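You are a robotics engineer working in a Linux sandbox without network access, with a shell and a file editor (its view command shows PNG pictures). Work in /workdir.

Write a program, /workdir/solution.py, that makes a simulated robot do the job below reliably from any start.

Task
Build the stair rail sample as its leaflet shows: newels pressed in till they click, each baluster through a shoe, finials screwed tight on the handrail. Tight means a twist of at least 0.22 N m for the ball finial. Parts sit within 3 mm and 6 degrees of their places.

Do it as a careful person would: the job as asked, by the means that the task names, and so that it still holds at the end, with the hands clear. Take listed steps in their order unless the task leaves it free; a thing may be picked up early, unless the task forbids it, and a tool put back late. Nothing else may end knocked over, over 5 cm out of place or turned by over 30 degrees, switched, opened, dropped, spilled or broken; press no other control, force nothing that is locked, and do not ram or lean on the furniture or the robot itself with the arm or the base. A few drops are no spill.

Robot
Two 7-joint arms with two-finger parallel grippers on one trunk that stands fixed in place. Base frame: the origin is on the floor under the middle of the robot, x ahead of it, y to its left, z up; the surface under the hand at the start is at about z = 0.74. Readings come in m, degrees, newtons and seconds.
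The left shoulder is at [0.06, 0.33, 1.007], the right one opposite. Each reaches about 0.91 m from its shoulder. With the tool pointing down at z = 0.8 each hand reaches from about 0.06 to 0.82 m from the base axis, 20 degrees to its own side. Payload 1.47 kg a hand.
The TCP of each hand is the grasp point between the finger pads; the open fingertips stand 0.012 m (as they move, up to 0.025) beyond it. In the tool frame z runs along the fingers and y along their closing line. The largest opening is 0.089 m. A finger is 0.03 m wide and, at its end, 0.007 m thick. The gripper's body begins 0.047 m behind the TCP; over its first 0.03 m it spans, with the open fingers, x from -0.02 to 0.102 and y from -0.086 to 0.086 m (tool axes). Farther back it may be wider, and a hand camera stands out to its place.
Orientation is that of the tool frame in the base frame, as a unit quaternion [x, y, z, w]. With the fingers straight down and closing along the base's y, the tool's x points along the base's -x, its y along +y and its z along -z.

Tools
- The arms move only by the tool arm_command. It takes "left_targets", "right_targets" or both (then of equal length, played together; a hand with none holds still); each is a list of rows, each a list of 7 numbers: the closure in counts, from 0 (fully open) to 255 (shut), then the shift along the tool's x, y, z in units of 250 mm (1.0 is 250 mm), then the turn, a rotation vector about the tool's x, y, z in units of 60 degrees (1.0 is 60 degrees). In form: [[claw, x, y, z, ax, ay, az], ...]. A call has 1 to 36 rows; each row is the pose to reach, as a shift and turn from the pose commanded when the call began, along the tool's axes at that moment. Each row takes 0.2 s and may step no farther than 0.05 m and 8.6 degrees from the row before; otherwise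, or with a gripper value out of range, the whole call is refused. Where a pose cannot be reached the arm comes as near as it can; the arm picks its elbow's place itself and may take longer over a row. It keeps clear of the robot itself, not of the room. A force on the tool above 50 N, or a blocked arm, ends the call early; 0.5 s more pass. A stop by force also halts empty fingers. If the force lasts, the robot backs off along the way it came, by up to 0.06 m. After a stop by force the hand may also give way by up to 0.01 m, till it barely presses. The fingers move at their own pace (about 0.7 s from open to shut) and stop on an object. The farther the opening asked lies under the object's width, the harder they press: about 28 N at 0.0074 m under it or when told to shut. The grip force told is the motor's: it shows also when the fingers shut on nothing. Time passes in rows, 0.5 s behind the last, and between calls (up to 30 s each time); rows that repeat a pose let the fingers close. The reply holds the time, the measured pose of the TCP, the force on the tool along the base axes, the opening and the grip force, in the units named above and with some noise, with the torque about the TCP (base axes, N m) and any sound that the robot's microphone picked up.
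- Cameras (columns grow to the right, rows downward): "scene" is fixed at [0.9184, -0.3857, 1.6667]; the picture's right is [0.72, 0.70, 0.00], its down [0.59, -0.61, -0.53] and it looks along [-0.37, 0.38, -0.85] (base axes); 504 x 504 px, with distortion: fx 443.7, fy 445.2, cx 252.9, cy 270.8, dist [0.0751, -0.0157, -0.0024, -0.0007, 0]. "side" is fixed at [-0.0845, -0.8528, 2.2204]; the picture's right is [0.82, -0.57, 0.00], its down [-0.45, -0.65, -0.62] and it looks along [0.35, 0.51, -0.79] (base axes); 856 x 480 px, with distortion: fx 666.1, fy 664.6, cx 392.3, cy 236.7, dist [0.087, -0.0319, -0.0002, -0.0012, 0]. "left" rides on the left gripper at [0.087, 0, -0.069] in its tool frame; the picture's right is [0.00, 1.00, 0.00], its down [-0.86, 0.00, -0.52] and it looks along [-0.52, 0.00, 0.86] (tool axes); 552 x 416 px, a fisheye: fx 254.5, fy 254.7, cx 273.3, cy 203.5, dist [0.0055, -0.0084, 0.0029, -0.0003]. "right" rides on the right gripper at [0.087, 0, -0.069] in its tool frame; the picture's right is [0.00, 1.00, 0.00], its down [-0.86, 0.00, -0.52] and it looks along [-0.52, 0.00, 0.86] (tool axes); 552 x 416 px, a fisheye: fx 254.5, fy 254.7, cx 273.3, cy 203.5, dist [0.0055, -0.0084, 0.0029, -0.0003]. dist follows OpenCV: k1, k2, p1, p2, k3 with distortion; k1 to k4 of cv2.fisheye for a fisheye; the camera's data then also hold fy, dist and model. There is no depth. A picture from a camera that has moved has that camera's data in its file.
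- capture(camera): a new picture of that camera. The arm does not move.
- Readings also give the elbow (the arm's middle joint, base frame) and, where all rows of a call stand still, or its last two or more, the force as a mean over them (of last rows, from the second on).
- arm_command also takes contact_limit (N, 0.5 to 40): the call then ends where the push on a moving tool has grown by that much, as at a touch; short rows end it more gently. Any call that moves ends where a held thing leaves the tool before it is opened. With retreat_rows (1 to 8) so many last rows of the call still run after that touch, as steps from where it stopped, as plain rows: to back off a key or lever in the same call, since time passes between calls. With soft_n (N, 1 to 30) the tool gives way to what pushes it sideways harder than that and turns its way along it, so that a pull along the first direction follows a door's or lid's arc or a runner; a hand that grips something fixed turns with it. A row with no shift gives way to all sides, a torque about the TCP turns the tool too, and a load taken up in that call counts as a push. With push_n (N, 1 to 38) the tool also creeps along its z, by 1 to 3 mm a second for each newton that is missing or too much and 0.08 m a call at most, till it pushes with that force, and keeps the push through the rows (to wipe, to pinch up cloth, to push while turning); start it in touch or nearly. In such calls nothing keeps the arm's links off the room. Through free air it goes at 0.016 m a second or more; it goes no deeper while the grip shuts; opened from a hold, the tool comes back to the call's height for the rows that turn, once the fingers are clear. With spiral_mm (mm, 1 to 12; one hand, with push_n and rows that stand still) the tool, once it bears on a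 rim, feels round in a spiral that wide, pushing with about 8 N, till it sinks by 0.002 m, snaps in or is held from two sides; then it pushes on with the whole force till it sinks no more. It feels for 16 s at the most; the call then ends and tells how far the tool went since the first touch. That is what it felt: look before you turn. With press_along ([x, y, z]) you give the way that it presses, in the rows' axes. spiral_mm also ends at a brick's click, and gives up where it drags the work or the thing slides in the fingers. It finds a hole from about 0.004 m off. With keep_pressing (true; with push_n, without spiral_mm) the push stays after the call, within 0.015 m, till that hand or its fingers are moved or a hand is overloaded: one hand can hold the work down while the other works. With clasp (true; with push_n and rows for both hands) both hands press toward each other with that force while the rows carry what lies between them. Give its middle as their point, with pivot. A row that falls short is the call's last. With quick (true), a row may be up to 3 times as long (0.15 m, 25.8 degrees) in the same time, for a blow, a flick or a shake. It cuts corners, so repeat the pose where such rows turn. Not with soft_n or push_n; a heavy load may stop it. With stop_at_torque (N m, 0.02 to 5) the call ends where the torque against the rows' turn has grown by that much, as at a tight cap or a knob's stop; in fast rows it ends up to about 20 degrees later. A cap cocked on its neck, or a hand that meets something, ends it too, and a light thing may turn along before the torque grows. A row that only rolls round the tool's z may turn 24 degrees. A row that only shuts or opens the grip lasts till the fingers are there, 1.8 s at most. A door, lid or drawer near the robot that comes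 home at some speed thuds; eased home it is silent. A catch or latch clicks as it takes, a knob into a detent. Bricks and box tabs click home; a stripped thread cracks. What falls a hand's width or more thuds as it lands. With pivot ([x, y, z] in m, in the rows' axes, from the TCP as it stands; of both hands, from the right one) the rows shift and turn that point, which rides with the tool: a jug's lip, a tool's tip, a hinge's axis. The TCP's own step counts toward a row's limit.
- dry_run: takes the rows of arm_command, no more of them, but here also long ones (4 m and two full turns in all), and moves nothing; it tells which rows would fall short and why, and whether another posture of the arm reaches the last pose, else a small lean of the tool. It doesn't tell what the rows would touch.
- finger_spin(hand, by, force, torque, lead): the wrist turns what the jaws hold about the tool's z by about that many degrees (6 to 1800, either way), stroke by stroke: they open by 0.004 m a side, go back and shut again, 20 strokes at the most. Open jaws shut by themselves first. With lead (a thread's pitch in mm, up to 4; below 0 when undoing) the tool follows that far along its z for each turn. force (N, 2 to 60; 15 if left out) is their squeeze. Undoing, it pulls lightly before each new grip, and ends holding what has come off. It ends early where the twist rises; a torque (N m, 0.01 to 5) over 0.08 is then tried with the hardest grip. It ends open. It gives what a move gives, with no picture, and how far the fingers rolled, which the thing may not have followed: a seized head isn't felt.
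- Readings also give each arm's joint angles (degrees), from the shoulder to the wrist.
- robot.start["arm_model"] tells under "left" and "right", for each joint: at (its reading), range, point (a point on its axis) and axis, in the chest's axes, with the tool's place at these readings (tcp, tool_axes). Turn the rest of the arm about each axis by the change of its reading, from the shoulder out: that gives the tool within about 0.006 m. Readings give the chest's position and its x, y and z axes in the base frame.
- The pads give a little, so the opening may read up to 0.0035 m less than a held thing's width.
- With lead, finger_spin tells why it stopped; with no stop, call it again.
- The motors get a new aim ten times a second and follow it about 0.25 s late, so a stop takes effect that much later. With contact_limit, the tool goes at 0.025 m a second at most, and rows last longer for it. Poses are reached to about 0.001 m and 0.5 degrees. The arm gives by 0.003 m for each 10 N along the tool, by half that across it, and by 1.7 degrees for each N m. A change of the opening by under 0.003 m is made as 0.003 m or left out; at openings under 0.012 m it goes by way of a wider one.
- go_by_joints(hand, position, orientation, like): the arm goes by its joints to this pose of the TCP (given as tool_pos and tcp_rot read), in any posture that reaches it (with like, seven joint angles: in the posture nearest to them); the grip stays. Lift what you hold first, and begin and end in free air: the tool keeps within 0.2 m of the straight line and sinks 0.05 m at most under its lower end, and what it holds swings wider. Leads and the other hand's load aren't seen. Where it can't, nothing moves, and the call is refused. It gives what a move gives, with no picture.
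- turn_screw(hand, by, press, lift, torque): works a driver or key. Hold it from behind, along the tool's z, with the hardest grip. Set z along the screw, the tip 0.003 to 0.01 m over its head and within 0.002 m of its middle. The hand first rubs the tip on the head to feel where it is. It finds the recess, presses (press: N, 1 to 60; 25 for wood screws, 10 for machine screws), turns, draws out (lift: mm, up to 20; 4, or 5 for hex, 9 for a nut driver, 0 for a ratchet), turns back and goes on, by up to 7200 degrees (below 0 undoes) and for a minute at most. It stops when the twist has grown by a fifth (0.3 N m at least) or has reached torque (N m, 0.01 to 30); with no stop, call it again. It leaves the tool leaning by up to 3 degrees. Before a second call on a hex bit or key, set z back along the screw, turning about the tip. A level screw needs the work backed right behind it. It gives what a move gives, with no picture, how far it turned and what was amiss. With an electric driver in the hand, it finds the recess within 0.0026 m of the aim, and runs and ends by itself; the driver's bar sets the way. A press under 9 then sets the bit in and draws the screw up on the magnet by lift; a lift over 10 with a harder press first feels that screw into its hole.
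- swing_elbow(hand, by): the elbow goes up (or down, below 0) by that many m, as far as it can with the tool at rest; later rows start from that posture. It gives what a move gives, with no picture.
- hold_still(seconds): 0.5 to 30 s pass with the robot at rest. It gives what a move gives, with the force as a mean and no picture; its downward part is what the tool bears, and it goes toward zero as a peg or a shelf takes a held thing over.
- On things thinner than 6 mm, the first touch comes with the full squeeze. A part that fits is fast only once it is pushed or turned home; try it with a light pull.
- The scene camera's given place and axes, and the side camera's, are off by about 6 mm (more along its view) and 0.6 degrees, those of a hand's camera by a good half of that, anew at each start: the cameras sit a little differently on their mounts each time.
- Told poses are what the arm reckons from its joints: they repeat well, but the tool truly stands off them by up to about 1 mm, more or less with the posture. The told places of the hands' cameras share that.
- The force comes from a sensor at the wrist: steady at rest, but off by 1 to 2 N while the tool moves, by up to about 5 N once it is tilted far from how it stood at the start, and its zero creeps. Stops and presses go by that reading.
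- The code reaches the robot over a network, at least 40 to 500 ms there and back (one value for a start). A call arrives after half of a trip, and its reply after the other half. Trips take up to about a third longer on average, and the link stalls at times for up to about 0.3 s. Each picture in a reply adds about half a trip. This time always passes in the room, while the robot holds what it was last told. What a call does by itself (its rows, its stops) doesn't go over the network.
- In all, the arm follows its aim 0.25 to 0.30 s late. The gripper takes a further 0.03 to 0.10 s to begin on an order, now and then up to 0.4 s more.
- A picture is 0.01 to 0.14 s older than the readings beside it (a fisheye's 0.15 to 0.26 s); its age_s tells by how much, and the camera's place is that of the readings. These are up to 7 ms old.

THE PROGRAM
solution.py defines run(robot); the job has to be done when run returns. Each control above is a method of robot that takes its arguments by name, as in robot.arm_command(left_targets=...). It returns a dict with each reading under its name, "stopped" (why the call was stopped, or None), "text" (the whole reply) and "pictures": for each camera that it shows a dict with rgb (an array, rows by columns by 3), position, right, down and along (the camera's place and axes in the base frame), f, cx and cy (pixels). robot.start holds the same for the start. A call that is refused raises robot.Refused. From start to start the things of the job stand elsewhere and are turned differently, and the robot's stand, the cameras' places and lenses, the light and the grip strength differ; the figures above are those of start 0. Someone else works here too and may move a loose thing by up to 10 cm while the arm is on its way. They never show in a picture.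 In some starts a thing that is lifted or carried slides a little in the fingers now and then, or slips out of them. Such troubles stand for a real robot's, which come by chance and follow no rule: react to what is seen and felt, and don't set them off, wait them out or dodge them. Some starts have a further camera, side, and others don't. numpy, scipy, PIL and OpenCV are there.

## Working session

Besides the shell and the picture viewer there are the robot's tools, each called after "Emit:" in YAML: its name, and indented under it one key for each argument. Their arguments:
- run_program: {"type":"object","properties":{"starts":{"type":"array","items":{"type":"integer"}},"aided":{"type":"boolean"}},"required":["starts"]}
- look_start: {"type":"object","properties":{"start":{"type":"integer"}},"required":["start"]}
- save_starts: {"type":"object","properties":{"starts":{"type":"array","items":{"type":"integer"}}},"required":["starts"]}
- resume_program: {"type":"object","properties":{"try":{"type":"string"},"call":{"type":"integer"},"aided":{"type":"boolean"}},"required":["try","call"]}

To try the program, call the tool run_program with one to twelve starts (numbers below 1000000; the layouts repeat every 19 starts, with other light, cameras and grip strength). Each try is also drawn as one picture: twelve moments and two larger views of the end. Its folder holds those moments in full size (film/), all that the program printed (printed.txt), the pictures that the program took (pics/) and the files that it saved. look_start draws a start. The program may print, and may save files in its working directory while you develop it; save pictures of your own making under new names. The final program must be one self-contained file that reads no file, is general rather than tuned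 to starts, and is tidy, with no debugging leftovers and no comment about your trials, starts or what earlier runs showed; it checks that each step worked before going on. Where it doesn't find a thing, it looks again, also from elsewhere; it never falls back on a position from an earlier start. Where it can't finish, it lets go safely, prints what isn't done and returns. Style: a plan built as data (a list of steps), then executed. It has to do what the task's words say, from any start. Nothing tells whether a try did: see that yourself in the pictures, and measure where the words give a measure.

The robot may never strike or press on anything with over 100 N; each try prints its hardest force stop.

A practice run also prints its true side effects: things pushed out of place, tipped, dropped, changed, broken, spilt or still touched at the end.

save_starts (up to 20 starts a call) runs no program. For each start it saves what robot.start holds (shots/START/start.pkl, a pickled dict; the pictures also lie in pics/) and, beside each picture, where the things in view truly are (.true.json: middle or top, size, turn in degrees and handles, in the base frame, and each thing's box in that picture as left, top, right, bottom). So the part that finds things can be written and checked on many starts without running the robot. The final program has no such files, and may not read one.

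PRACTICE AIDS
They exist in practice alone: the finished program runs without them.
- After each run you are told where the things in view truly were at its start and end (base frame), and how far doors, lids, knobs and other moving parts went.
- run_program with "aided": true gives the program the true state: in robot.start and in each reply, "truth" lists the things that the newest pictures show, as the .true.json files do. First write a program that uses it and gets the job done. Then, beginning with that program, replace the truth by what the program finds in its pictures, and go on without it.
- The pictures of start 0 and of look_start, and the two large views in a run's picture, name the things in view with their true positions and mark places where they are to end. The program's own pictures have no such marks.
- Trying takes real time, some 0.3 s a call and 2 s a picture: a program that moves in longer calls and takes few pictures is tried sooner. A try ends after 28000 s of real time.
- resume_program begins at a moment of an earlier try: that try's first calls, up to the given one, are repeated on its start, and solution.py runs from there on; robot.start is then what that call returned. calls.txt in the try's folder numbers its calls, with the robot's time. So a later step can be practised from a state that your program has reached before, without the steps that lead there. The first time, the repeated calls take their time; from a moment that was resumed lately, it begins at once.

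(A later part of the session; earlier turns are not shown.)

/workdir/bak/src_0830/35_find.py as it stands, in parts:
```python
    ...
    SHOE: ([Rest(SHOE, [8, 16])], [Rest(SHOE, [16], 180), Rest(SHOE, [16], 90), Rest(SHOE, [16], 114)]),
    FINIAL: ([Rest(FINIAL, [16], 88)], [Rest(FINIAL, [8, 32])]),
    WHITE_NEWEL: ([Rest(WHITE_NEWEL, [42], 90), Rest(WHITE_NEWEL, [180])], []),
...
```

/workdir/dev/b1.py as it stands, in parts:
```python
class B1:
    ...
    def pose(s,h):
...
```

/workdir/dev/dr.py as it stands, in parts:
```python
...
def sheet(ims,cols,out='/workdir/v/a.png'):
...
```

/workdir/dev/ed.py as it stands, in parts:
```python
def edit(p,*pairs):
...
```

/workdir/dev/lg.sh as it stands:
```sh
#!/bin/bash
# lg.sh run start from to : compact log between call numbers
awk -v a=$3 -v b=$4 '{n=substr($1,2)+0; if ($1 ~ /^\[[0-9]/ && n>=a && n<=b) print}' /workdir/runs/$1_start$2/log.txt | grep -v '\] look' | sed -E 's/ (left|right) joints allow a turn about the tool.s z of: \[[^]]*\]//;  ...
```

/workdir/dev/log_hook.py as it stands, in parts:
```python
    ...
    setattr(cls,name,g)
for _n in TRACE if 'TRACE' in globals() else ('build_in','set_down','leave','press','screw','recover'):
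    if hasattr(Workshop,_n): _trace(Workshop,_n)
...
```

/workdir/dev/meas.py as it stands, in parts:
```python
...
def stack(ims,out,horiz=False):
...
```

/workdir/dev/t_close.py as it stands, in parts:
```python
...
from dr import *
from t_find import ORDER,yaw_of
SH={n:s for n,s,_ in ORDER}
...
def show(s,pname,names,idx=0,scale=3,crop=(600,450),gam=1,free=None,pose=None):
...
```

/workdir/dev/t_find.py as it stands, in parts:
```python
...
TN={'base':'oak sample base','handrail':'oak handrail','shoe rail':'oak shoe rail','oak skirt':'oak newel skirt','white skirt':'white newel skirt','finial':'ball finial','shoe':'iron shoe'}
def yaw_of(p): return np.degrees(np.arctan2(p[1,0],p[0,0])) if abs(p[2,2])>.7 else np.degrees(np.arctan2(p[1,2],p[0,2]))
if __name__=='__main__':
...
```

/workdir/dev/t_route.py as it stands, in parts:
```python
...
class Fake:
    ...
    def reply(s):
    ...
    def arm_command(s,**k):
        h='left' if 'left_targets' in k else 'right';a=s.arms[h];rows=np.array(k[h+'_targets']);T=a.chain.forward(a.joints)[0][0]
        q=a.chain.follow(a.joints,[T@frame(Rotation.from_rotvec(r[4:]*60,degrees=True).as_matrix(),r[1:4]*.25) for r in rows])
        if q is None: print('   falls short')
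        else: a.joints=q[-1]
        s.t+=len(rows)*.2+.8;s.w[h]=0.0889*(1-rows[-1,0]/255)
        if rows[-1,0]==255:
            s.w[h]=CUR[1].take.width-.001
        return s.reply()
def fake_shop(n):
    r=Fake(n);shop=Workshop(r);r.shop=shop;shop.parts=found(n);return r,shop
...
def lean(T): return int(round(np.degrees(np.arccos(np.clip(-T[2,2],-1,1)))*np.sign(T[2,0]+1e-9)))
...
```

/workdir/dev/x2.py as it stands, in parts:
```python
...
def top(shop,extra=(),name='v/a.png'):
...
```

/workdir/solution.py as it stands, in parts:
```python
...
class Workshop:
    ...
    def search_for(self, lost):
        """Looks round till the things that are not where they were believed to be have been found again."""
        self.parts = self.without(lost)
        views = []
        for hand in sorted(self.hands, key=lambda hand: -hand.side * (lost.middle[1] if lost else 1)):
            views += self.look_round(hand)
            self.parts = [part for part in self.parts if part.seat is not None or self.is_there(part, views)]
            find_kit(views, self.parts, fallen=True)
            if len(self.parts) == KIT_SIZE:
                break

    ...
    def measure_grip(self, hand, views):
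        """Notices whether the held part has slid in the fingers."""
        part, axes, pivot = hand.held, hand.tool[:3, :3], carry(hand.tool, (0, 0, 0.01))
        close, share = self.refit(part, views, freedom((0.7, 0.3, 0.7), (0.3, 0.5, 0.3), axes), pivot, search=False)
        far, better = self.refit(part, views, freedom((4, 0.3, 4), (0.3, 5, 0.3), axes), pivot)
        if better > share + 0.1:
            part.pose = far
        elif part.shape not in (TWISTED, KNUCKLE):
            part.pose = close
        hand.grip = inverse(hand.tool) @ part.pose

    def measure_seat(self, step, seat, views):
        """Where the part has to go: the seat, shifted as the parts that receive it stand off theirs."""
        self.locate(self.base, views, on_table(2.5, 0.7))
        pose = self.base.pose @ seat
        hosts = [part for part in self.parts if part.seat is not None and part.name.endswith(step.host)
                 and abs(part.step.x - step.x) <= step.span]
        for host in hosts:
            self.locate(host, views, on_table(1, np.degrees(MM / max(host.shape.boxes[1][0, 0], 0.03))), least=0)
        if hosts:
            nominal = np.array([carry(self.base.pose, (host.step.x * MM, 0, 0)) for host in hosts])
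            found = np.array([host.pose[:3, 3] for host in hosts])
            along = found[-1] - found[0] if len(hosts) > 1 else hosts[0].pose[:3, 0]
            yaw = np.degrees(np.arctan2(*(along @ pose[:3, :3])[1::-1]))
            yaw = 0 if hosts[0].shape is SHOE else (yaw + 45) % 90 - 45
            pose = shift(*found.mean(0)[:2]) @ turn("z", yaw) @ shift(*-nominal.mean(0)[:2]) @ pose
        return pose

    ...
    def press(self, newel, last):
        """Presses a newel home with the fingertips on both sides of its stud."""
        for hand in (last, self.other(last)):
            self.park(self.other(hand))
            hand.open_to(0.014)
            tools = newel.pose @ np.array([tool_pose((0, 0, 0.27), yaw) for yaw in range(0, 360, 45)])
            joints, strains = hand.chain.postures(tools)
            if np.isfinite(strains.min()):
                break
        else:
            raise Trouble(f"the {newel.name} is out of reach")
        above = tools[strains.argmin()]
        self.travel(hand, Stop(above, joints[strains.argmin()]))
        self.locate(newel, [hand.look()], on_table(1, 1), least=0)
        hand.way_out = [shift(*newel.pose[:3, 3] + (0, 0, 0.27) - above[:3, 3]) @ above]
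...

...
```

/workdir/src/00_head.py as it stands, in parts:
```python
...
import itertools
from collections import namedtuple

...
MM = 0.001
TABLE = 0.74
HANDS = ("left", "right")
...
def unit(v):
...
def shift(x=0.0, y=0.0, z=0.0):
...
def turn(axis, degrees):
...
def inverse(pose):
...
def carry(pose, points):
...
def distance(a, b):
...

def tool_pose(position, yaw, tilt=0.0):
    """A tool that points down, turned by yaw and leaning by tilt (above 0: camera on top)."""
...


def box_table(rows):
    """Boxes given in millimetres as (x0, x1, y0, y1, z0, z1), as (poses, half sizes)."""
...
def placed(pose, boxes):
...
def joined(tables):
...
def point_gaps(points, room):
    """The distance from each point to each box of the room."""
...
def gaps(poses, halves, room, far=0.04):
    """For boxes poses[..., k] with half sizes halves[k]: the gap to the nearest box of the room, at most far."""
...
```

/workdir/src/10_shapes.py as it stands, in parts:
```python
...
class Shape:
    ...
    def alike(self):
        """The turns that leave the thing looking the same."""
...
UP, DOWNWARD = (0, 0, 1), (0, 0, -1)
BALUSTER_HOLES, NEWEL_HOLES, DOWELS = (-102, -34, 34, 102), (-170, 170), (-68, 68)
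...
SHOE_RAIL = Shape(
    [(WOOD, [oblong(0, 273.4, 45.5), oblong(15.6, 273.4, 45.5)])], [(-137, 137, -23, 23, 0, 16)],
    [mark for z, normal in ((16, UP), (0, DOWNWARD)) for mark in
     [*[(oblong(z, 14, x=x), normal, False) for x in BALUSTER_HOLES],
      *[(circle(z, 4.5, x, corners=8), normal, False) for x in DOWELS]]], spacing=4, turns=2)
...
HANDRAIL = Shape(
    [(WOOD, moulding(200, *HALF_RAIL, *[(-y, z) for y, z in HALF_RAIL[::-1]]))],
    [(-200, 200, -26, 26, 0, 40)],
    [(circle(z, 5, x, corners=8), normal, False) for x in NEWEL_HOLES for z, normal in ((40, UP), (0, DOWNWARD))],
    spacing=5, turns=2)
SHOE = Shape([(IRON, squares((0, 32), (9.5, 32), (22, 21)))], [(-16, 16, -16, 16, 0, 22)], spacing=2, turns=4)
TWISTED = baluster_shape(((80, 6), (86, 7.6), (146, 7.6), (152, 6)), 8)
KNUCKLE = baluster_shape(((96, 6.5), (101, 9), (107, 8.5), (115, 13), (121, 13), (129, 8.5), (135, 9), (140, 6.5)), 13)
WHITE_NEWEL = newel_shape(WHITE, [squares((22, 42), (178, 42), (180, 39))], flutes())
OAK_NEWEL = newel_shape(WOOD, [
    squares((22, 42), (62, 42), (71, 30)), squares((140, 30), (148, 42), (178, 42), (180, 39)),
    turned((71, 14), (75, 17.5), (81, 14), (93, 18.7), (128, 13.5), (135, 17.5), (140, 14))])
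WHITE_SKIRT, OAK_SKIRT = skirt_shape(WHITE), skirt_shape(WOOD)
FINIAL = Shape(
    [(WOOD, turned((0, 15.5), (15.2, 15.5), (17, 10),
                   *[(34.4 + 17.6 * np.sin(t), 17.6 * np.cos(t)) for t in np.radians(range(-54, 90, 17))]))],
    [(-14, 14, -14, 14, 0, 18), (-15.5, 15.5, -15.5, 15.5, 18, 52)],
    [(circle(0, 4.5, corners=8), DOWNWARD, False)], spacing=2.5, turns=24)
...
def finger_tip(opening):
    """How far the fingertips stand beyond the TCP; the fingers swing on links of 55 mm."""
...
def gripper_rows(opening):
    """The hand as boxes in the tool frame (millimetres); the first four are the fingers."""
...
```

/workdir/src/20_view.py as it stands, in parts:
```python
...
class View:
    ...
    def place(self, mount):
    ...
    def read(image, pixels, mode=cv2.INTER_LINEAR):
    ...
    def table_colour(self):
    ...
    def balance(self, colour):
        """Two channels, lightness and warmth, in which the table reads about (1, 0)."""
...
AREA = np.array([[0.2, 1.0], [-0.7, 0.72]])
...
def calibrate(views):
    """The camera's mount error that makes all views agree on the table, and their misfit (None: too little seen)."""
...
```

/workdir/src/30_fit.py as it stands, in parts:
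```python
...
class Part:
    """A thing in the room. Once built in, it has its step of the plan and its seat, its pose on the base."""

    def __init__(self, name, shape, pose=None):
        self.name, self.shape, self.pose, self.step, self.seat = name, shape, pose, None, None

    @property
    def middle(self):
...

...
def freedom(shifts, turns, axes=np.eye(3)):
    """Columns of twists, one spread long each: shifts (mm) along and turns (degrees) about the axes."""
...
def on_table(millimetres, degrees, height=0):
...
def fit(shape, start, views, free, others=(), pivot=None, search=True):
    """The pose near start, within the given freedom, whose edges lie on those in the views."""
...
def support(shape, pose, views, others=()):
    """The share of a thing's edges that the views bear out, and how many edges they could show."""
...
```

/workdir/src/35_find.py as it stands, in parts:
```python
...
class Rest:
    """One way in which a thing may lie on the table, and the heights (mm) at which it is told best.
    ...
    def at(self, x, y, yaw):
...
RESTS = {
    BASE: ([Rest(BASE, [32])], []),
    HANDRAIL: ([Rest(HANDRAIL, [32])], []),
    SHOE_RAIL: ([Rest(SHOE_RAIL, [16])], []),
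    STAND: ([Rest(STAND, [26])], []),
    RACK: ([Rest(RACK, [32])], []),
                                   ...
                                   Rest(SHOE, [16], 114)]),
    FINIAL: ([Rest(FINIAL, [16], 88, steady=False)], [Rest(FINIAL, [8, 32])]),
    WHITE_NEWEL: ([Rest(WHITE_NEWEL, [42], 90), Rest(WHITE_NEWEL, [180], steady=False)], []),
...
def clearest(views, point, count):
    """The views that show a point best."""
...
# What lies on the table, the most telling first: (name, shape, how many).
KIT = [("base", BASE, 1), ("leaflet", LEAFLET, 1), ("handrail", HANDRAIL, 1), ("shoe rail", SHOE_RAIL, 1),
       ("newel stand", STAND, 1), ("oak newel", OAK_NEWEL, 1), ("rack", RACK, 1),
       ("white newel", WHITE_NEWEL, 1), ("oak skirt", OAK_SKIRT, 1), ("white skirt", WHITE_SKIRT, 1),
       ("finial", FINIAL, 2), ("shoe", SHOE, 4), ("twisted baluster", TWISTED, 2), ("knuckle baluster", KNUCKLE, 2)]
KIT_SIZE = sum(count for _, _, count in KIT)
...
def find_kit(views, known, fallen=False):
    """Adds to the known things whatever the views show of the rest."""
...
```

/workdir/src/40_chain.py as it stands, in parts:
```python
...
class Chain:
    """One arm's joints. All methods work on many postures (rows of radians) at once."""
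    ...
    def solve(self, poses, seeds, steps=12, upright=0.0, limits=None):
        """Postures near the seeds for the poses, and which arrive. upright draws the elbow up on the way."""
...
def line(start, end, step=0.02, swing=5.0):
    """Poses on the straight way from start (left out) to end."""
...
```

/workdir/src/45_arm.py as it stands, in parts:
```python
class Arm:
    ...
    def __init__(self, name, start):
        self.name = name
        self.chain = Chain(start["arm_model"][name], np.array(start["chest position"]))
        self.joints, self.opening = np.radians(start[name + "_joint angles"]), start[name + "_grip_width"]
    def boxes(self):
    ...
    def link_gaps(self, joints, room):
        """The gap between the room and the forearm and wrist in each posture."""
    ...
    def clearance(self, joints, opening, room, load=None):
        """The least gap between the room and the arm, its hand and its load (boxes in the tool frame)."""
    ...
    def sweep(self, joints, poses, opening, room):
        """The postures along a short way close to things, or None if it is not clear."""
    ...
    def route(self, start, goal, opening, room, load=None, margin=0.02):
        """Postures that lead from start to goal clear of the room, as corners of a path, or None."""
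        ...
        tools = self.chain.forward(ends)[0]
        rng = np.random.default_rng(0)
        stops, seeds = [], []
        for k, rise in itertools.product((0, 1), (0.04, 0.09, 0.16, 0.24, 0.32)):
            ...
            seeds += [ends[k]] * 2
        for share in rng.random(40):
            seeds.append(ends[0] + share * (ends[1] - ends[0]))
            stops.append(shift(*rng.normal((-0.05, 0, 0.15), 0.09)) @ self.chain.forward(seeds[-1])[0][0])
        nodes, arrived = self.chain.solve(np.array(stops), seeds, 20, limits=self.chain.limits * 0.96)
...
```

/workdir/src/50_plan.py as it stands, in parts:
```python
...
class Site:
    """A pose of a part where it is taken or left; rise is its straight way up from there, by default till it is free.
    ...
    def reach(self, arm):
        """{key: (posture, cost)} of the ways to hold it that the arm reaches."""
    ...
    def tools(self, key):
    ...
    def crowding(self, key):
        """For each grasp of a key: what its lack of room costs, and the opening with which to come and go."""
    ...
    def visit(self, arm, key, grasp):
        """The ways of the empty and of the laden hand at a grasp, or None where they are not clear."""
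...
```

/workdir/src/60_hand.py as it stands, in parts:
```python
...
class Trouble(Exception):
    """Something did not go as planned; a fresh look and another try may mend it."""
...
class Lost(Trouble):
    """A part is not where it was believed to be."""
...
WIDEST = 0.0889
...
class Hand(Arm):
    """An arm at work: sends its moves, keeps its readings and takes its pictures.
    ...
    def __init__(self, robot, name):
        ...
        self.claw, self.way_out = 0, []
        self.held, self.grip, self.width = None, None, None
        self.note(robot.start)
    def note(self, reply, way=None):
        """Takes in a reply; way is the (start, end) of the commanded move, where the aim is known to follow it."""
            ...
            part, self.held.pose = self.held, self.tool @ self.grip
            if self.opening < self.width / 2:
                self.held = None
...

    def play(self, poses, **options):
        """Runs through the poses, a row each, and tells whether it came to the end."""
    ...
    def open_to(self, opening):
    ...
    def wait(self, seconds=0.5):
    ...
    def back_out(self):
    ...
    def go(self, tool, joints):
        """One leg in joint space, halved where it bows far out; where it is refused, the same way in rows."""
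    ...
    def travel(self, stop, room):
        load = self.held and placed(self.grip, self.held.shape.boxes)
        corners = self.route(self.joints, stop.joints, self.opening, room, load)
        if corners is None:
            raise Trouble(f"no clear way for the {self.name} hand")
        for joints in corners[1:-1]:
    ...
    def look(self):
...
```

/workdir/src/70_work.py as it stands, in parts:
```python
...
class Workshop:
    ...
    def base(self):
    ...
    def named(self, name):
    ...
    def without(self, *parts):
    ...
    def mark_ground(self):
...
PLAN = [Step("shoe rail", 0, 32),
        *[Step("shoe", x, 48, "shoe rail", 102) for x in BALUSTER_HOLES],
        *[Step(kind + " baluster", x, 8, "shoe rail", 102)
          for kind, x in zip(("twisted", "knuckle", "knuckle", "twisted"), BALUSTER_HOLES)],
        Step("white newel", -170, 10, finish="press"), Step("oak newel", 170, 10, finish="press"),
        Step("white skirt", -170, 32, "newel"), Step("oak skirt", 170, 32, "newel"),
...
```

```bash
cd /workdir; export OMP_NUM_THREADS=1 OPENBLAS_NUM_THREADS=1; pkill -f t_route; cat v/r1.txt | tail -4; cat > dev/why.py <<'E'
import sys;sys.path.insert(0,'/workdir/dev')
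from t_route import *
from x2 import top
def advance(shop,k):
    for step in PLAN[:k]:
        p=min([p for p in shop.named(step.name) if p.seat is None],key=lambda p:p.pose[0,3]);p.step=step;p.seat=shift(step.x*MM,0,step.z*MM);p.pose=shop.base.pose@p.seat
def why(shop,p,site=None):
    here=site or Site(p.shape,p.pose,shop.without(p))
    for h in shop.hands:
        R=here.reach(h);ok=[];w={}
        for key in R:
            G=here.handling.groups[key[1]];c=here.crowding(key)[0]+G.costs;L=lean(here.tools(key)[0])
            if np.isinf(c).all(): w.setdefault('crowd',[]).append(abs(L));continue
            g=c.argmin();tool=here.tools(key)[g]
            j,a=h.chain.solve(tool,R[key][0],limits=Chain.EASY)
            if not a[0]: w.setdefault('arr',[]).append(abs(L));continue
            if h.link_gaps(j,here.around)[0]<0.008: w.setdefault('link',[]).append(abs(L));continue
            if h.sweep(j[0],line(tool,shift(z=here.rise)@tool),G.width,here.around) is None: w.setdefault('lift',[]).append(abs(L));continue
            if here.visit(h,key,g) is None: w.setdefault('ret',[]).append(abs(L));continue
            d=tool[:3,2];toward=d@p.pose[:3,2] if abs(p.pose[2,2])<.5 else 1
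            ok.append(abs(L)*(1 if toward<=0 or toward==1 else -1))
        print('  ',p.name,(p.pose[:3,3]*1000).round(),'yaw',round(yaw_of(p.pose)),h.name,{k:(len(v),min(v),max(v)) for k,v in w.items()},'ok',(len(ok),min(ok),max(ok)) if ok else None)
if __name__=='__main__':
    k=int(sys.argv[1]);name=sys.argv[2];ims=[]
    for n in map(int,sys.argv[3:]):
        r,shop=fake_shop(n);shop.mark_ground();advance(shop,k);print(n);ims.append(cv2.resize(top(shop),None,fx=.7,fy=.7,interpolation=cv2.INTER_AREA))
        for p in shop.named(name):
            if p.seat is None: why(shop,p)
    sheet(ims,2)
E
python3 dev/why.py 4 shoe 0 8;  python3 dev/why.py 1 finial 0 6 7 8 13 15; python3 dev/why.py 14 finial 0 6 7 8 13 15
```

```text
0 sim 616 legs 79 cpu 172 sra:l0,0(1.4) ssh:l0,0(0.9 6s) ssh:r0,0(0.9) ssh:r0,0(0.9) tba:r20,20(1.6) kba:r10,10(1.4) kba:r0,0(1.4) tba:r0,0(1.3) wne:l-35,55(2.7) one:l10,-80(2.5 12s) wsk:l-40,-40(3.3) osk:l-40,-40(3.7) hha:r0,0(1.2) ffi*:l-28,60(2.4 21s) ffi:l0,0(1.5)
finial: no way to move the finial
   finial no way to move the finial
6 sim 635 legs 76 cpu 328 sra:r0,0(1.3) ssh:r0,0(0.8) ssh:r0,0(0.9) ssh:l0,0(0.8) ssh:r0,0(0.9) tba:r0,0(1.3) kba:r0,0(1.3) kba:r-5,-5(1.4) tba:r0,0(1.3) wne:l-35,-35(1.9) one:l5,-85(2.9) wsk:l-40,-40(3.1) osk:l-40,-40(3.5) hha:r0,0(1.1) ffi*:l-33,55(2.5 157s) ffi:l0,0(1.6)
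0
   shoe [ 825. -146.  740.] yaw 15 left {} ok None
   shoe [ 825. -146.  740.] yaw 15 right {'crowd': (64, 25, 90), 'link': (9, 20, 55)} ok None
8
   shoe [ 855. -264.  740.] yaw 71 left {} ok None
   shoe [ 855. -264.  740.] yaw 71 right {'crowd': (56, 25, 90)} ok None
0
   finial [548. 562. 757.] yaw 12 left {'crowd': (8, 28, 72)} ok (22, -57, 23)
   finial [548. 562. 757.] yaw 12 right {} ok None
   finial [483. 406. 757.] yaw -64 left {'crowd': (37, 33, 88)} ok (34, -57, 38)
   finial [483. 406. 757.] yaw -64 right {} ok None
6
   finial [637. 271. 757.] yaw -176 left {'crowd': (14, 17, 68)} ok (15, -12, 38)
   finial [637. 271. 757.] yaw -176 right {'crowd': (21, 38, 88)} ok (1, 38, 38)
   finial [315. 507. 757.] yaw 89 left {'crowd': (18, 48, 88)} ok (14, -22, 43)
   finial [315. 507. 757.] yaw 89 right {} ok None
7
   finial [400. 103. 757.] yaw 67 left {'crowd': (35, 32, 88)} ok (34, -47, 48)
   finial [400. 103. 757.] yaw 67 right {'crowd': (11, 32, 77)} ok (21, -47, 28)
   finial [643. 189. 757.] yaw -119 left {'crowd': (38, 28, 88)} ok (28, -32, 48)
   finial [643. 189. 757.] yaw -119 right {'crowd': (21, 28, 88)} ok (13, 8, 48)
8
   finial [694. 170. 757.] yaw -76 left {'crowd': (16, 37, 87), 'ret': (2, 18, 18)} ok (26, -62, 13)
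   finial [694. 170. 757.] yaw -76 right {} ok None
   finial [804. 280. 757.] yaw -179 left {'crowd': (11, 33, 88)} ok (13, -2, 53)
   finial [804. 280. 757.] yaw -179 right {} ok None
13
   finial [462. 410. 757.] yaw -175 left {'crowd': (11, 37, 87), 'arr': (2, 23, 23)} ok (7, -32, -2)
   finial [462. 410. 757.] yaw -175 right {} ok None
   finial [565. 453. 757.] yaw 92 left {'crowd': (31, 37, 88)} ok (41, -52, 68)
   finial [565. 453. 757.] yaw 92 right {} ok None
15
   finial [575. 192. 757.] yaw -39 left {'crowd': (20, 18, 87), 'link': (4, 37, 52)} ok (21, -32, 18)
   finial [575. 192. 757.] yaw -39 right {} ok None
   finial [369. 366. 757.] yaw -93 left {'crowd': (28, 32, 88), 'arr': (1, 17, 17), 'link': (2, 58, 63)} ok (22, -47, 53)
   finial [369. 366. 757.] yaw -93 right {'link': (1, 63, 63), 'crowd': (15, 43, 88)} ok (20, 3, 58)
0
   finial [548. 562. 757.] yaw 12 left {'crowd': (2, 47, 72), 'arr': (1, 33, 33)} ok (27, -67, 28)
   finial [548. 562. 757.] yaw 12 right {} ok None
   finial [483. 406. 757.] yaw -64 left {'crowd': (44, 2, 88), 'link': (3, 13, 23)} ok (24, -67, 8)
   finial [483. 406. 757.] yaw -64 right {} ok None
6
   finial [637. 271. 757.] yaw -176 left {'crowd': (20, 13, 68), 'link': (6, 3, 28)} ok (3, -12, -2)
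   finial [637. 271. 757.] yaw -176 right {'crowd': (22, 38, 88)} ok None
   finial [315. 507. 757.] yaw 89 left {'crowd': (17, 48, 88)} ok (15, -67, 43)
   finial [315. 507. 757.] yaw 89 right {} ok None
7
   finial [400. 103. 757.] yaw 67 left {'crowd': (30, 43, 88), 'ret': (14, 8, 38)} ok (25, -67, 3)
   finial [400. 103. 757.] yaw 67 right {'crowd': (4, 47, 77), 'ret': (5, 8, 28)} ok (23, -67, 3)
   finial [643. 189. 757.] yaw -119 left {'crowd': (43, 8, 88), 'link': (6, 2, 7)} ok (17, -57, -12)
   finial [643. 189. 757.] yaw -119 right {'crowd': (34, 8, 88)} ok None
8
   finial [694. 170. 757.] yaw -76 left {'crowd': (18, 37, 87), 'link': (22, 2, 52), 'ret': (2, 18, 18)} ok (2, 13, 13)
   finial [694. 170. 757.] yaw -76 right {} ok None
   finial [804. 280. 757.] yaw -179 left {'arr': (1, 2, 2), 'link': (9, 13, 48), 'crowd': (12, 33, 88)} ok (2, 3, 8)
   finial [804. 280. 757.] yaw -179 right {} ok None
13
   finial [462. 410. 757.] yaw -175 left {'crowd': (11, 37, 87), 'arr': (2, 23, 23)} ok (7, -32, -2)
   finial [462. 410. 757.] yaw -175 right {} ok None
   finial [565. 453. 757.] yaw 92 left {'crowd': (31, 37, 88), 'link': (4, 37, 52)} ok (37, -32, 68)
   finial [565. 453. 757.] yaw 92 right {} ok None
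15
   finial [575. 192. 757.] yaw -39 left {'crowd': (32, 17, 87), 'link': (6, 2, 12)} ok (7, 3, 18)
   finial [575. 192. 757.] yaw -39 right {} ok None
   finial [369. 366. 757.] yaw -93 left {'crowd': (21, 47, 88), 'arr': (1, 42, 42), 'link': (9, 18, 63), 'lift': (2, 38, 38)} ok (20, -67, 58)
   finial [369. 366. 757.] yaw -93 right {'link': (3, 53, 63), 'crowd': (14, 48, 88)} ok (19, 3, 48)
```

View /workdir/v/a.png

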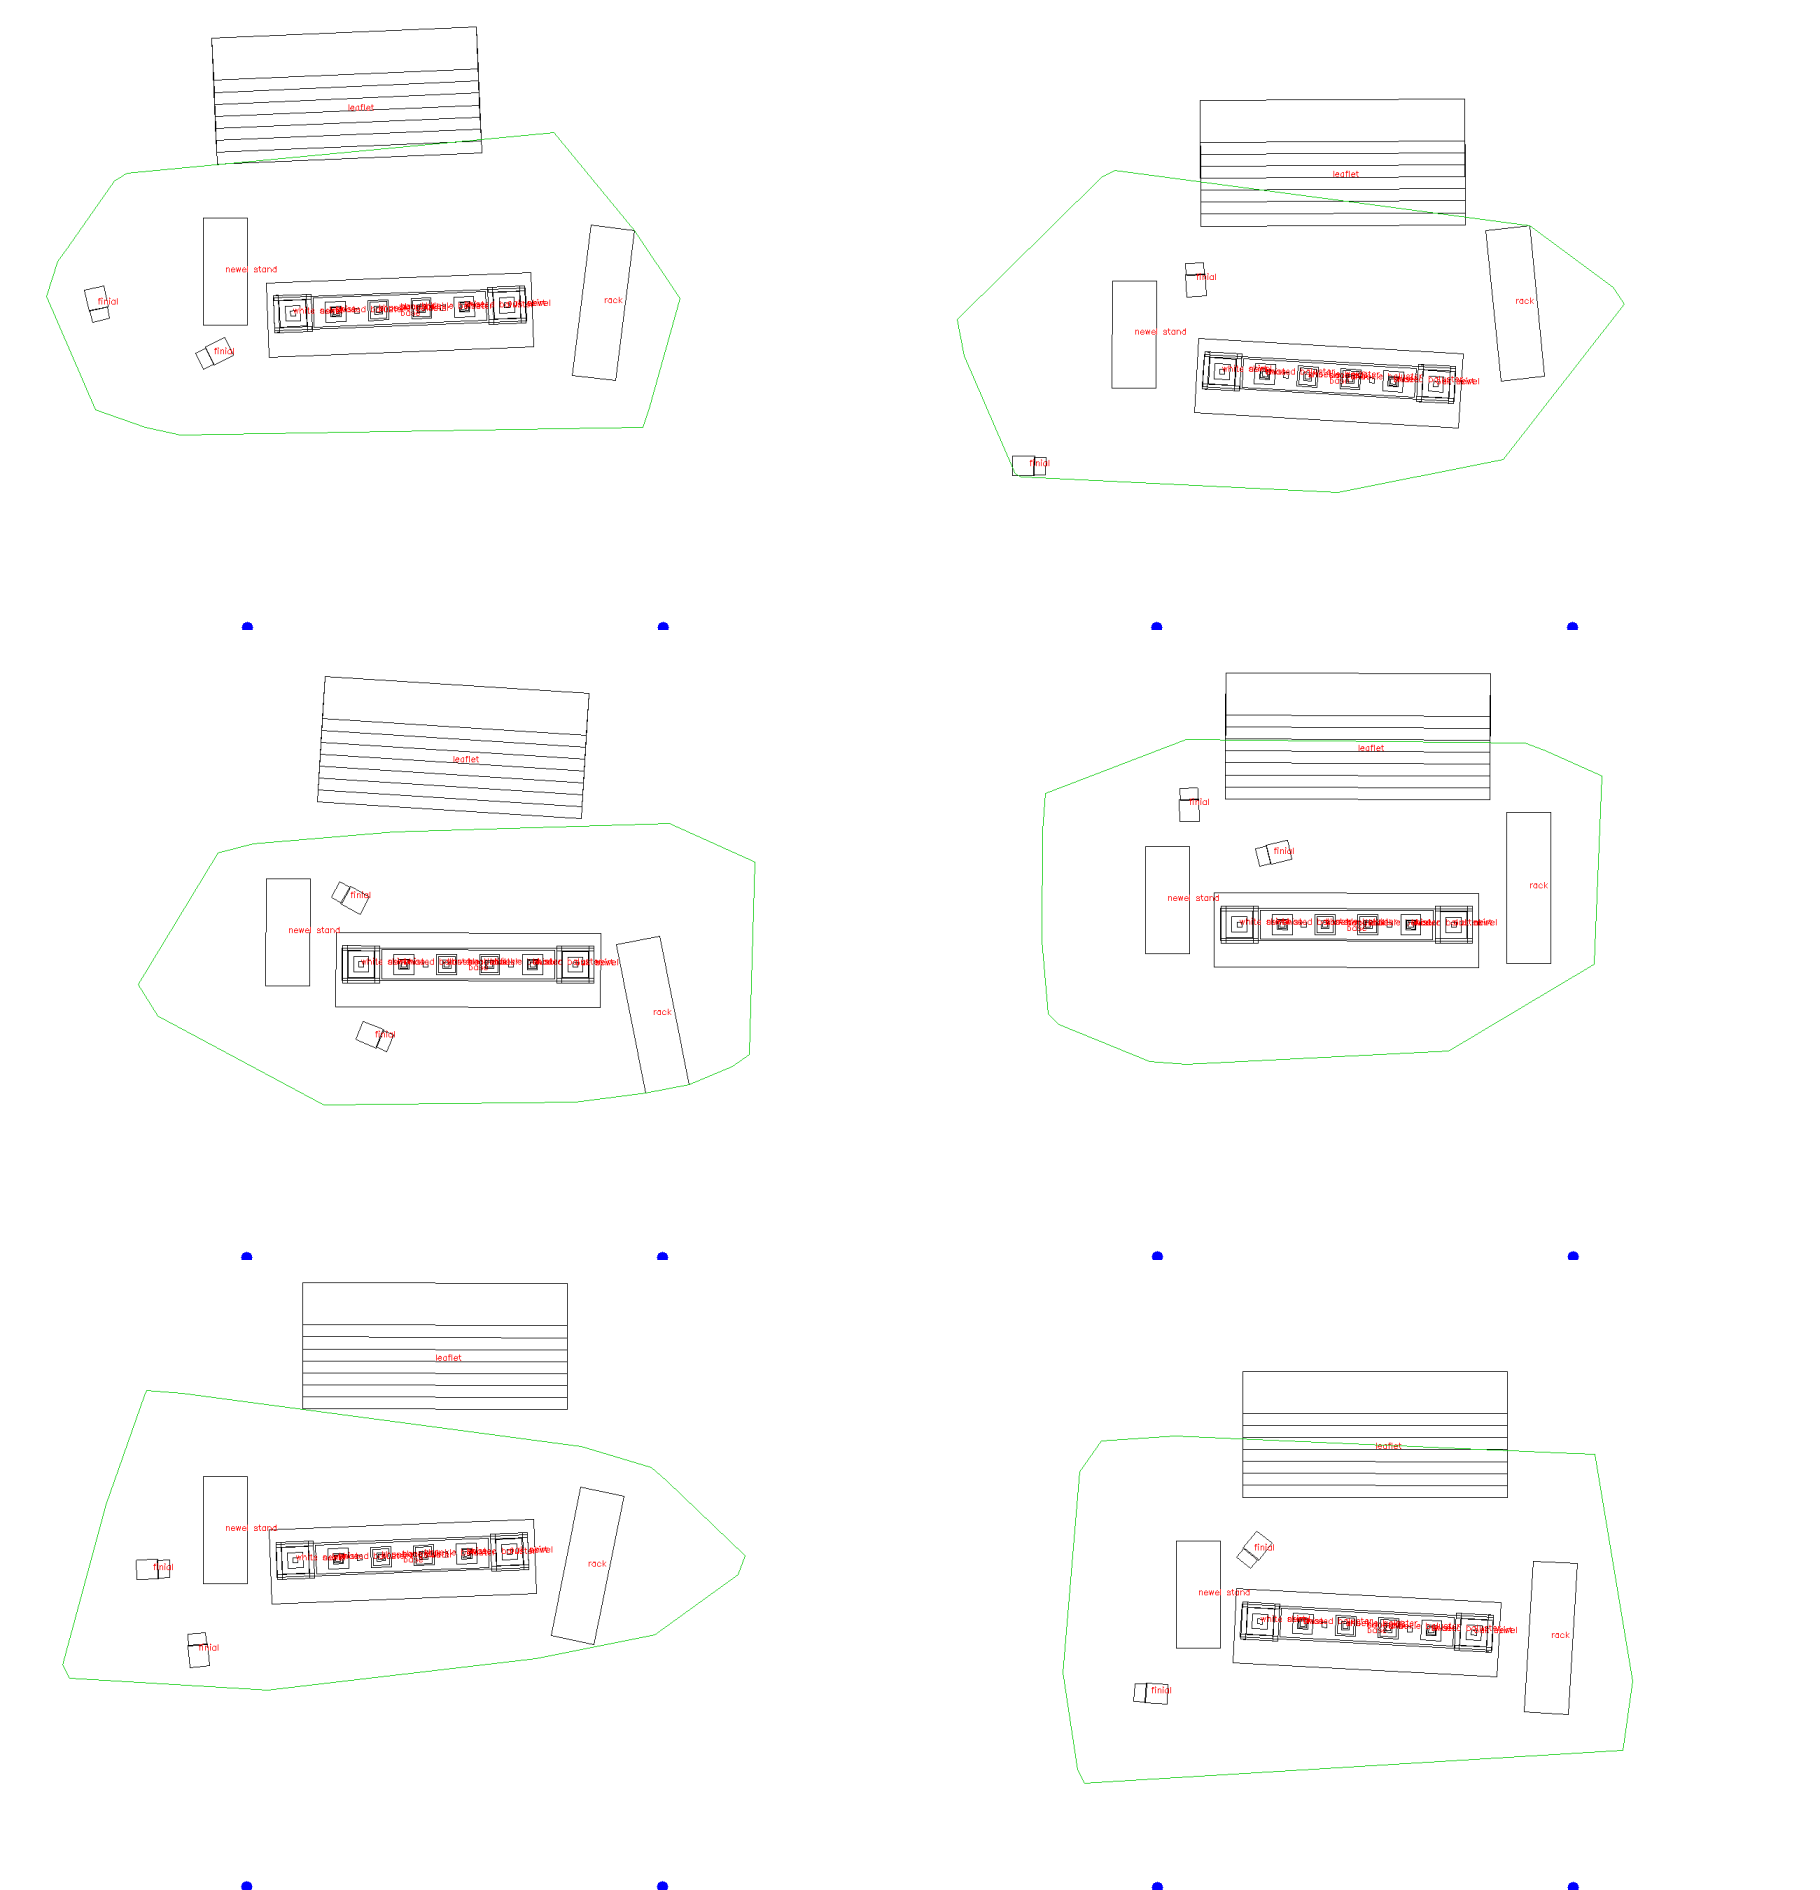

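```bash
cd /workdir; dev/lg.sh 010 4 233 243 420; grep -h "fin l\|fin r" runs/010_start4/log.txt | tail -3 | cut -c1-600; python3 --version
```

```text
[233 496s] arm l 1r c255 d[-0.04 0.25 0. ] a0.3 p [531.2 148.2 1063.7] F [-0.1, 0.4, 0.0] w 0.034 
[234 499s] arm l 8r c255 d[-0.04 -0.04 31.88] a0.0 {'contact_limit': 4} p [531.2 148.1 1031.4] F [-0.2, 0.6, 0.4] w 0.034 
[235 501s] arm l 11r c255 d[-0.02 -0.02 21. ] a0.0 {'contact_limit': 4} p [531.6 148.6 1022.9] F [2.3, 0.2, 0.9] w 0.034 STOP touch@6
[235 501s] == screw left
[236 564s] fin l {'by': 1800, 'torque': 0.3, 'lead': 1.25} p [531.1 148.6 1019.3] F [0.0, 0.2, 0.6] M [-0.01, 0.01, 0.01] w 0.0503 fingers rolled: 980.0 strokes: 6
[237 625s] fin l {'by': 1800, 'torque': 0.3, 'lead': 1.25} p [531.8 148.4 1017.2] F [-0.1, 0.2, 0.4] M [-0.01, -0.01, 0.01] w 0.0503 fingers rolled: 900.0 strokes: 6
[238 660s] fin l {'by': 1800, 'torque': 0.3, 'lead': 1.25} p [531.4 148.9 1016.4] F [-0.2, 0.1, 0.1] M [0.01, -0.03, 0.01] w 0.05 STOP the twist at the wrist rose to the torque asked for fingers rolled: 284.0 strokes: 4 stopped: the twist at the wrist rose to the torque asked for
[239 662s] arm l 1r c126 d[0. 0. 0.] a0.0 p [531.4 148.9 1016.5] F [-0.2, 0.0, 0.1] w 0.0448 
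[240 664s] arm l 8r c126 d[1.89 0.45 -76.53] a35.3 p [531.6 148.5 1092.1] F [0.1, 0.5, -0.1] w 0.0448 
[242 666s] fit finial moved [-0.09 0.84 0.49] 1.0deg share 0.54 vs truth [-1.3 -0.5 0.4] yaw 9.4 tilt 1.0/0
[242 666s] #### choose finial 170 right lean 43 -45 cost 2.9 RELAY to [373.87 49.6 740. ]
[242 666s] == set_down finial
[243 693s] go_ l dJ2 J[-34 -35 -1 126 -1 89 -34] p [301.2 500.1 1100.2] F [-0.2, -0.1, 0.0] w 0.0448 
[288 834s] fin r  {'by': 1800, 'torque': 0.3, 'lead': 1.25} p [ 521.8 -191.4 1020.9] F [-0.3, -0.9, 0.2] M [0.16, -0.06, 0.01] w 0.0503  fingers rolled: 1030.0 strokes: 7
[289 896s] fin r  {'by': 1800, 'torque': 0.3, 'lead': 1.25} p [ 521.5 -191.5 1018.4] F [0.0, -0.8, 0.3] M [0.16, -0.03, 0.02] w 0.0503  fingers rolled: 900.0 strokes: 6
[290 932s] fin r  {'by': 1800, 'torque': 0.3, 'lead': 1.25} p [ 521.9 -191.4 1018. ] F [-0.1, -0.6, 0.2] M [0.12, -0.05, 0.01] w 0.05 STOP the twist at the wrist rose to the torque asked for fingers rolled: 232.0 strokes: 4 stopped: the twist at the wrist rose to the torque asked for
Python 3.13.15
```

```bash
cd /workdir; export OMP_NUM_THREADS=1 OPENBLAS_NUM_THREADS=1; cat > src/50_plan.py <<'E'

# ---------------------------------------------------------------- planning grasps and paths

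FURNITURE = box_table([(200, 1600, -900, 900, 600, TABLE / MM), (-120, 180, -480, 480, 600, 765),
                       (-100, 30, -50, 50, 600, 1700), (1060, 1600, -900, 900, 600, 1000),
                       (0, 1600, 860, 1000, 600, 1700), (0, 1600, -1000, -860, 600, 1700)])
COLUMNS = box_table([(-10, 130, y - 70, y + 70, 740, 1080) for y in (-330, 330)])
RETREATS = [(0.07, 0), (0.05, 0.04), (0.02, 0.06), (0.045, 0), (0.1, 0), (0.07, 0.07), (0.13, 0), (0.02, 0.11)]

Grasps = namedtuple("Grasps", "tools costs width")
Stop = namedtuple("Stop", "tool joints")
Visit = namedtuple("Visit", "pose tool width opening outside raised")
Move = namedtuple("Move", "part arm take leave cost")


class Handling:
    """How a shape is gripped and how it goes into its seat, in millimetres.

    It is gripped across its y on patches (x0, x1, z0, z1), at need also across its diagonal. heart is where the
    pads had best be and need the least area they cover. hover is the height over the seat for a last look, slide
    what it goes by its own weight and play how far it may be off and still go in. It is lowered till it is pushed
    back with touch newtons; with less than home to go, it has found its way in. ends are the places along a long
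    part that need a look of their own. most_lean limits how the hand may stand at the seat.
    """

    def __init__(self, shape, width, patches, heart, need, hover, home, play, slide=0, touch=6, ends=(),
                 leans=range(-180, 180, 5), diagonal=None, most_lean=91):
        self.shape, self.touch, self.ends, self.most_lean = shape, touch, ends, most_lean
        self.hover, self.home, self.play, self.slide = hover * MM, home * MM, play * MM, slide * MM
        self.sides = np.array(shape.alike()[::max(1, shape.turns // 12)])
        groups = [self._group(lean, patch, heart, need, width * MM) for lean in leans for patch in patches]
        for lean in leans if diagonal else []:
            tools, costs, _ = self._group(lean, (-3, 3, *patches[0][2:]), heart, 0.75 * need, diagonal * MM)
            groups.append(Grasps(turn("z", 45) @ tools, costs + 2, diagonal * MM))
        self.groups = [group for group in groups if len(group.tools)]

    @staticmethod
    def _group(lean, patch, heart, need, width):
        """The grasps on one patch at one lean, the cheapest first."""
        (x0, x1, z0, z1), tip = patch, finger_tip(width) / MM
        spots = np.stack(np.meshgrid(np.linspace(x0, x1, 15), 0, np.linspace(z0, z1, 15)), -1).reshape(-1, 3)
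        centred = tool_pose(np.clip([heart[0], 0, heart[1]], spots.min(0), spots.max(0)), 0, lean)
        offsets = np.stack(np.meshgrid([-16, -10, -5, 0, 5, 10, 16], 0, np.arange(-tip - 8, 15, 1.5)), -1)
        offsets = offsets.reshape(-1, 3)
        x, _, z = np.moveaxis(carry(inverse(centred), spots) - offsets[:, None], -1, 0)
        touched = (np.abs(x) < 14) & (z < tip - 1) & (z > tip - 36)
        area = touched.mean(1) * (x1 - x0) * (z1 - z0) + 1e-9
        off = np.linalg.norm((touched @ spots)[:, ::2] / (touched.sum(1)[:, None] + 1e-9) - heart, axis=1)
        costs = 1.5 * need / area + off / 60 + np.abs(offsets[:, 0]) / 40 + np.abs(offsets[:, 2] + 5) / 100
        order = np.argsort(costs)
        order = order[area[order] > need]
        tools = np.tile(centred, (len(order), 1, 1))
        tools[:, :3, 3] = carry(centred, offsets[order]) * MM
        return Grasps(tools, costs[order], width)


UPRIGHT = range(-60, 61, 5)
ON_NEWEL = dict(width=42, heart=(0, 158), need=330, hover=37, home=10, play=1.2)
ON_BALUSTER = dict(width=12.7, patches=[(-6, 6, 152, 182), (-6, 6, 40, 78)], heart=(0, 168), need=150, hover=90,
                   home=12, play=0.9)
ON_SKIRT = dict(width=59, patches=[(-29, 29, 0, 17.5)], heart=(0, 9), need=70, hover=223, home=10, play=1.2, slide=20)
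HANDLING = {handling.shape: handling for handling in [
    Handling(SHOE_RAIL, 46, [(-14, 14, 0, 16)], (0, 8), 150, hover=30, home=6, play=1, touch=4, leans=UPRIGHT),
    Handling(HANDRAIL, 50, [(-14, 14, 9, 33)], (0, 20), 330, hover=68, home=3, play=1, touch=3, ends=NEWEL_HOLES,
             leans=UPRIGHT),
    Handling(SHOE, 32, [(-16, 16, 0, 9.5)], (0, 5), 28, hover=25, home=10, play=1, diagonal=45),
    Handling(TWISTED, **ON_BALUSTER), Handling(KNUCKLE, **ON_BALUSTER),
    Handling(WHITE_NEWEL, patches=[(-21, 21, 135, 178), (-21, 21, 85, 125), (-21, 21, 25, 62)], **ON_NEWEL),
    Handling(OAK_NEWEL, patches=[(-21, 21, 148, 178), (-21, 21, 25, 62)], **ON_NEWEL),
    Handling(WHITE_SKIRT, **ON_SKIRT), Handling(OAK_SKIRT, **ON_SKIRT),
    Handling(FINIAL, 35, [(-4, 4, 30.4, 38.4)], (0, 34.4), 55, hover=48, home=10.5, play=1.2, touch=4, most_lean=1)]}


def room_of(parts, *more):
    return joined([FURNITURE, COLUMNS, *more, *(placed(part.pose, part.shape.boxes) for part in parts)])


def hand_gaps(tools, opening, room, far=0.02):
    """The least gap of the fingers and of the rest of the hand to the room, for each tool pose."""
    poses, halves = box_table(gripper_rows(opening))
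    found = gaps(tools[:, None] @ poses, halves, room, far)
    return found[:, :4].min(1), found[:, 4:].min(1)


def near(room, point, radius):
    keep = point_gaps(point[None], room)[0] < radius
    return room[0][keep], room[1][keep]


def lean_of(tools):
    """Radians by which tools lean away from pointing straight down."""
    return np.arccos(np.clip(-tools[..., 2, 2], -1, 1))


class Site:
    """A pose at which a part is taken or left, among other things. The ways to hold it are keyed (side, group).

    A seat is entered from the part's hover, any other site from where the part is free of its surroundings.
    """

    def __init__(self, part, pose, others, is_seat=False):
        shape = part.shape
        self.part, self.pose, self.others, self.handling = part, pose, others, HANDLING[shape]
        self.around, self.room = room_of(others), room_of([*others, Part("", shape, pose)])
        self.close = near(self.room, carry(pose, shape.middle), 0.35)
        self.rise = self.handling.hover - self.handling.slide if is_seat else 0.02 + next(
            z for z in np.arange(0.005, 1, 0.005)
            if gaps(*placed(shift(z=z) @ pose, shape.boxes), self.around).min() > 0.0015)
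        self.firsts = (pose @ self.handling.sides)[:, None] @ np.array([g.tools[0] for g in self.handling.groups])
        self.usable = (np.abs(self.firsts[..., 2, 1]) < 0.2) & \
            (lean_of(self.firsts) < np.radians(self.handling.most_lean if is_seat else 91))
        self._postures, self._costs, self._crowding, self._visits = {}, {}, {}, {}

    def costs(self, arm):
        """What each key costs the arm as far as is known: 0 before it is tried, infinite where it is of no use."""
        return self._costs.setdefault(arm, np.where(self.usable, 0.0, np.inf))

    def reach(self, arm, groups):
        """Works out the arm's postures for the groups that are marked True."""
        costs = self.costs(arm)
        new = (costs == 0) & groups
        if new.any():
            postures, strains = arm.chain.postures(self.firsts[new])
            costs[new] = strains + 0.35 * lean_of(self.firsts[new]) ** 2
            self._postures.update({(arm, tuple(key)): posture for key, posture in zip(np.argwhere(new), postures)})

    def keys(self, arm):
        """(key, posture, cost) of the ways to hold it that the arm has been found to reach."""
        costs = self.costs(arm)
        return [(key, self._postures[arm, key], costs[key])
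                for key in map(tuple, np.argwhere((costs > 0) & np.isfinite(costs)))]

    def tools(self, key):
        return self.pose @ self.handling.sides[key[0]] @ self.handling.groups[key[1]].tools

    def crowding(self, key):
        """For each grasp of a key: what its lack of room costs, and the opening with which to come and go."""
        if key not in self._crowding:
            tools, width = self.tools(key), self.handling.groups[key[1]].width
            costs, openings = np.full(len(tools), np.inf), np.zeros(len(tools))
            shut = hand_gaps(tools, width, near(self.around, tools[0, :3, 3], 0.12), 0.004)[0]
            for play, penalty in ((0.005, 0), (0.0025, 0.7)):
                tried = np.flatnonzero(np.isinf(costs) & (shut > 0.0014))
                fingers, body = hand_gaps(tools[tried], width + 2 * play, self.close)
                fingers = np.minimum(fingers, shut[tried])
                cost = penalty + 2 * np.exp(-np.maximum(body, 0) / 0.005) + np.exp(-np.maximum(fingers, 0) / 0.001)
                costs[tried] = np.where((fingers > 0.0014) & (body > 0.004), cost, np.inf)
                openings[tried] = width + 2 * play
            self._crowding[key] = costs, openings
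            for table in self._costs.values() if np.isinf(costs).all() else []:
                table[key] = np.inf
        return self._crowding[key]

    def visit(self, arm, key, grasp):
        """The ways of the empty and of the laden hand at a grasp, or None where they are not clear."""
        if (arm, key, grasp) not in self._visits:
            self._visits[arm, key, grasp] = self._visit(arm, key, grasp)
        if self._visits[arm, key, grasp] is None:
            self.costs(arm)[key] = np.inf
        return self._visits[arm, key, grasp]

    def _visit(self, arm, key, grasp):
        tool, opening, width = self.tools(key)[grasp], self.crowding(key)[1][grasp], self.handling.groups[key[1]].width
        joints, arrived = arm.chain.solve(tool, self._postures[arm, key], limits=Chain.EASY)
        lifted = line(tool, shift(z=self.rise) @ tool)
        laden = arm.sweep(joints[0], lifted, width, self.around) if arrived[0] else None
        for back, up in [] if laden is None else RETREATS:
            outside = shift(z=up) @ tool @ shift(z=-back)
            empty = arm.sweep(joints[0], line(tool, outside, 0.01), opening, self.room)
            if empty is not None and all(arm.clearance(empty[-1:], wide, self.room) > 0.007
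                                         for wide in (opening, 0.012, 0.04, 0.07)):
                return Visit(self.pose, tool, width, opening, Stop(outside, empty[-1]), Stop(lifted[-1], laden[-1]))
        return None

    def is_open(self, arms):
        """Whether any hand gets at the part."""
        for arm in arms:
            self.reach(arm, True)
            for key, _, _ in self.keys(arm):
                costs = self.crowding(key)[0] + self.handling.groups[key[1]].costs
                if np.isfinite(costs.min()) and self.visit(arm, key, costs.argmin()):
                    return True
        return False


def best_move(arms, here, there, below=np.inf):
    """The cheapest move of one hand between two sites, or None; leave.pose is the part's pose at its end."""
    handling, ranked, best, routeless = here.handling, [], None, set()
    for arm in arms:
        for site, other in ((here, there), (there, here)):
            site.reach(arm, np.isfinite(other.costs(arm)).any(0))
        ends = {}
        for key, last, cost in there.keys(arm):
            ends.setdefault(key[1], []).append((key, last, cost))
        for key, first, cost in here.keys(arm):
            ranked += [(cost + more + 0.1 * np.abs(first - last).max(), arm, key, end)
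                       for end, last, more in ends.get(key[1], [])]
    ranked.sort(key=lambda item: item[0] + handling.groups[item[2][1]].costs[0])
    for cost, arm, key, end in ranked:
        own = handling.groups[key[1]].costs
        if cost + own[0] > below - 0.15:
            break
        if (arm, key) in routeless or np.isinf(here.costs(arm)[key] + there.costs(arm)[end]) \
                or np.isinf(here.crowding(key)[0]).all():
            continue
        costs = cost + own + here.crowding(key)[0] + there.crowding(end)[0]
        grasp = costs.argmin()
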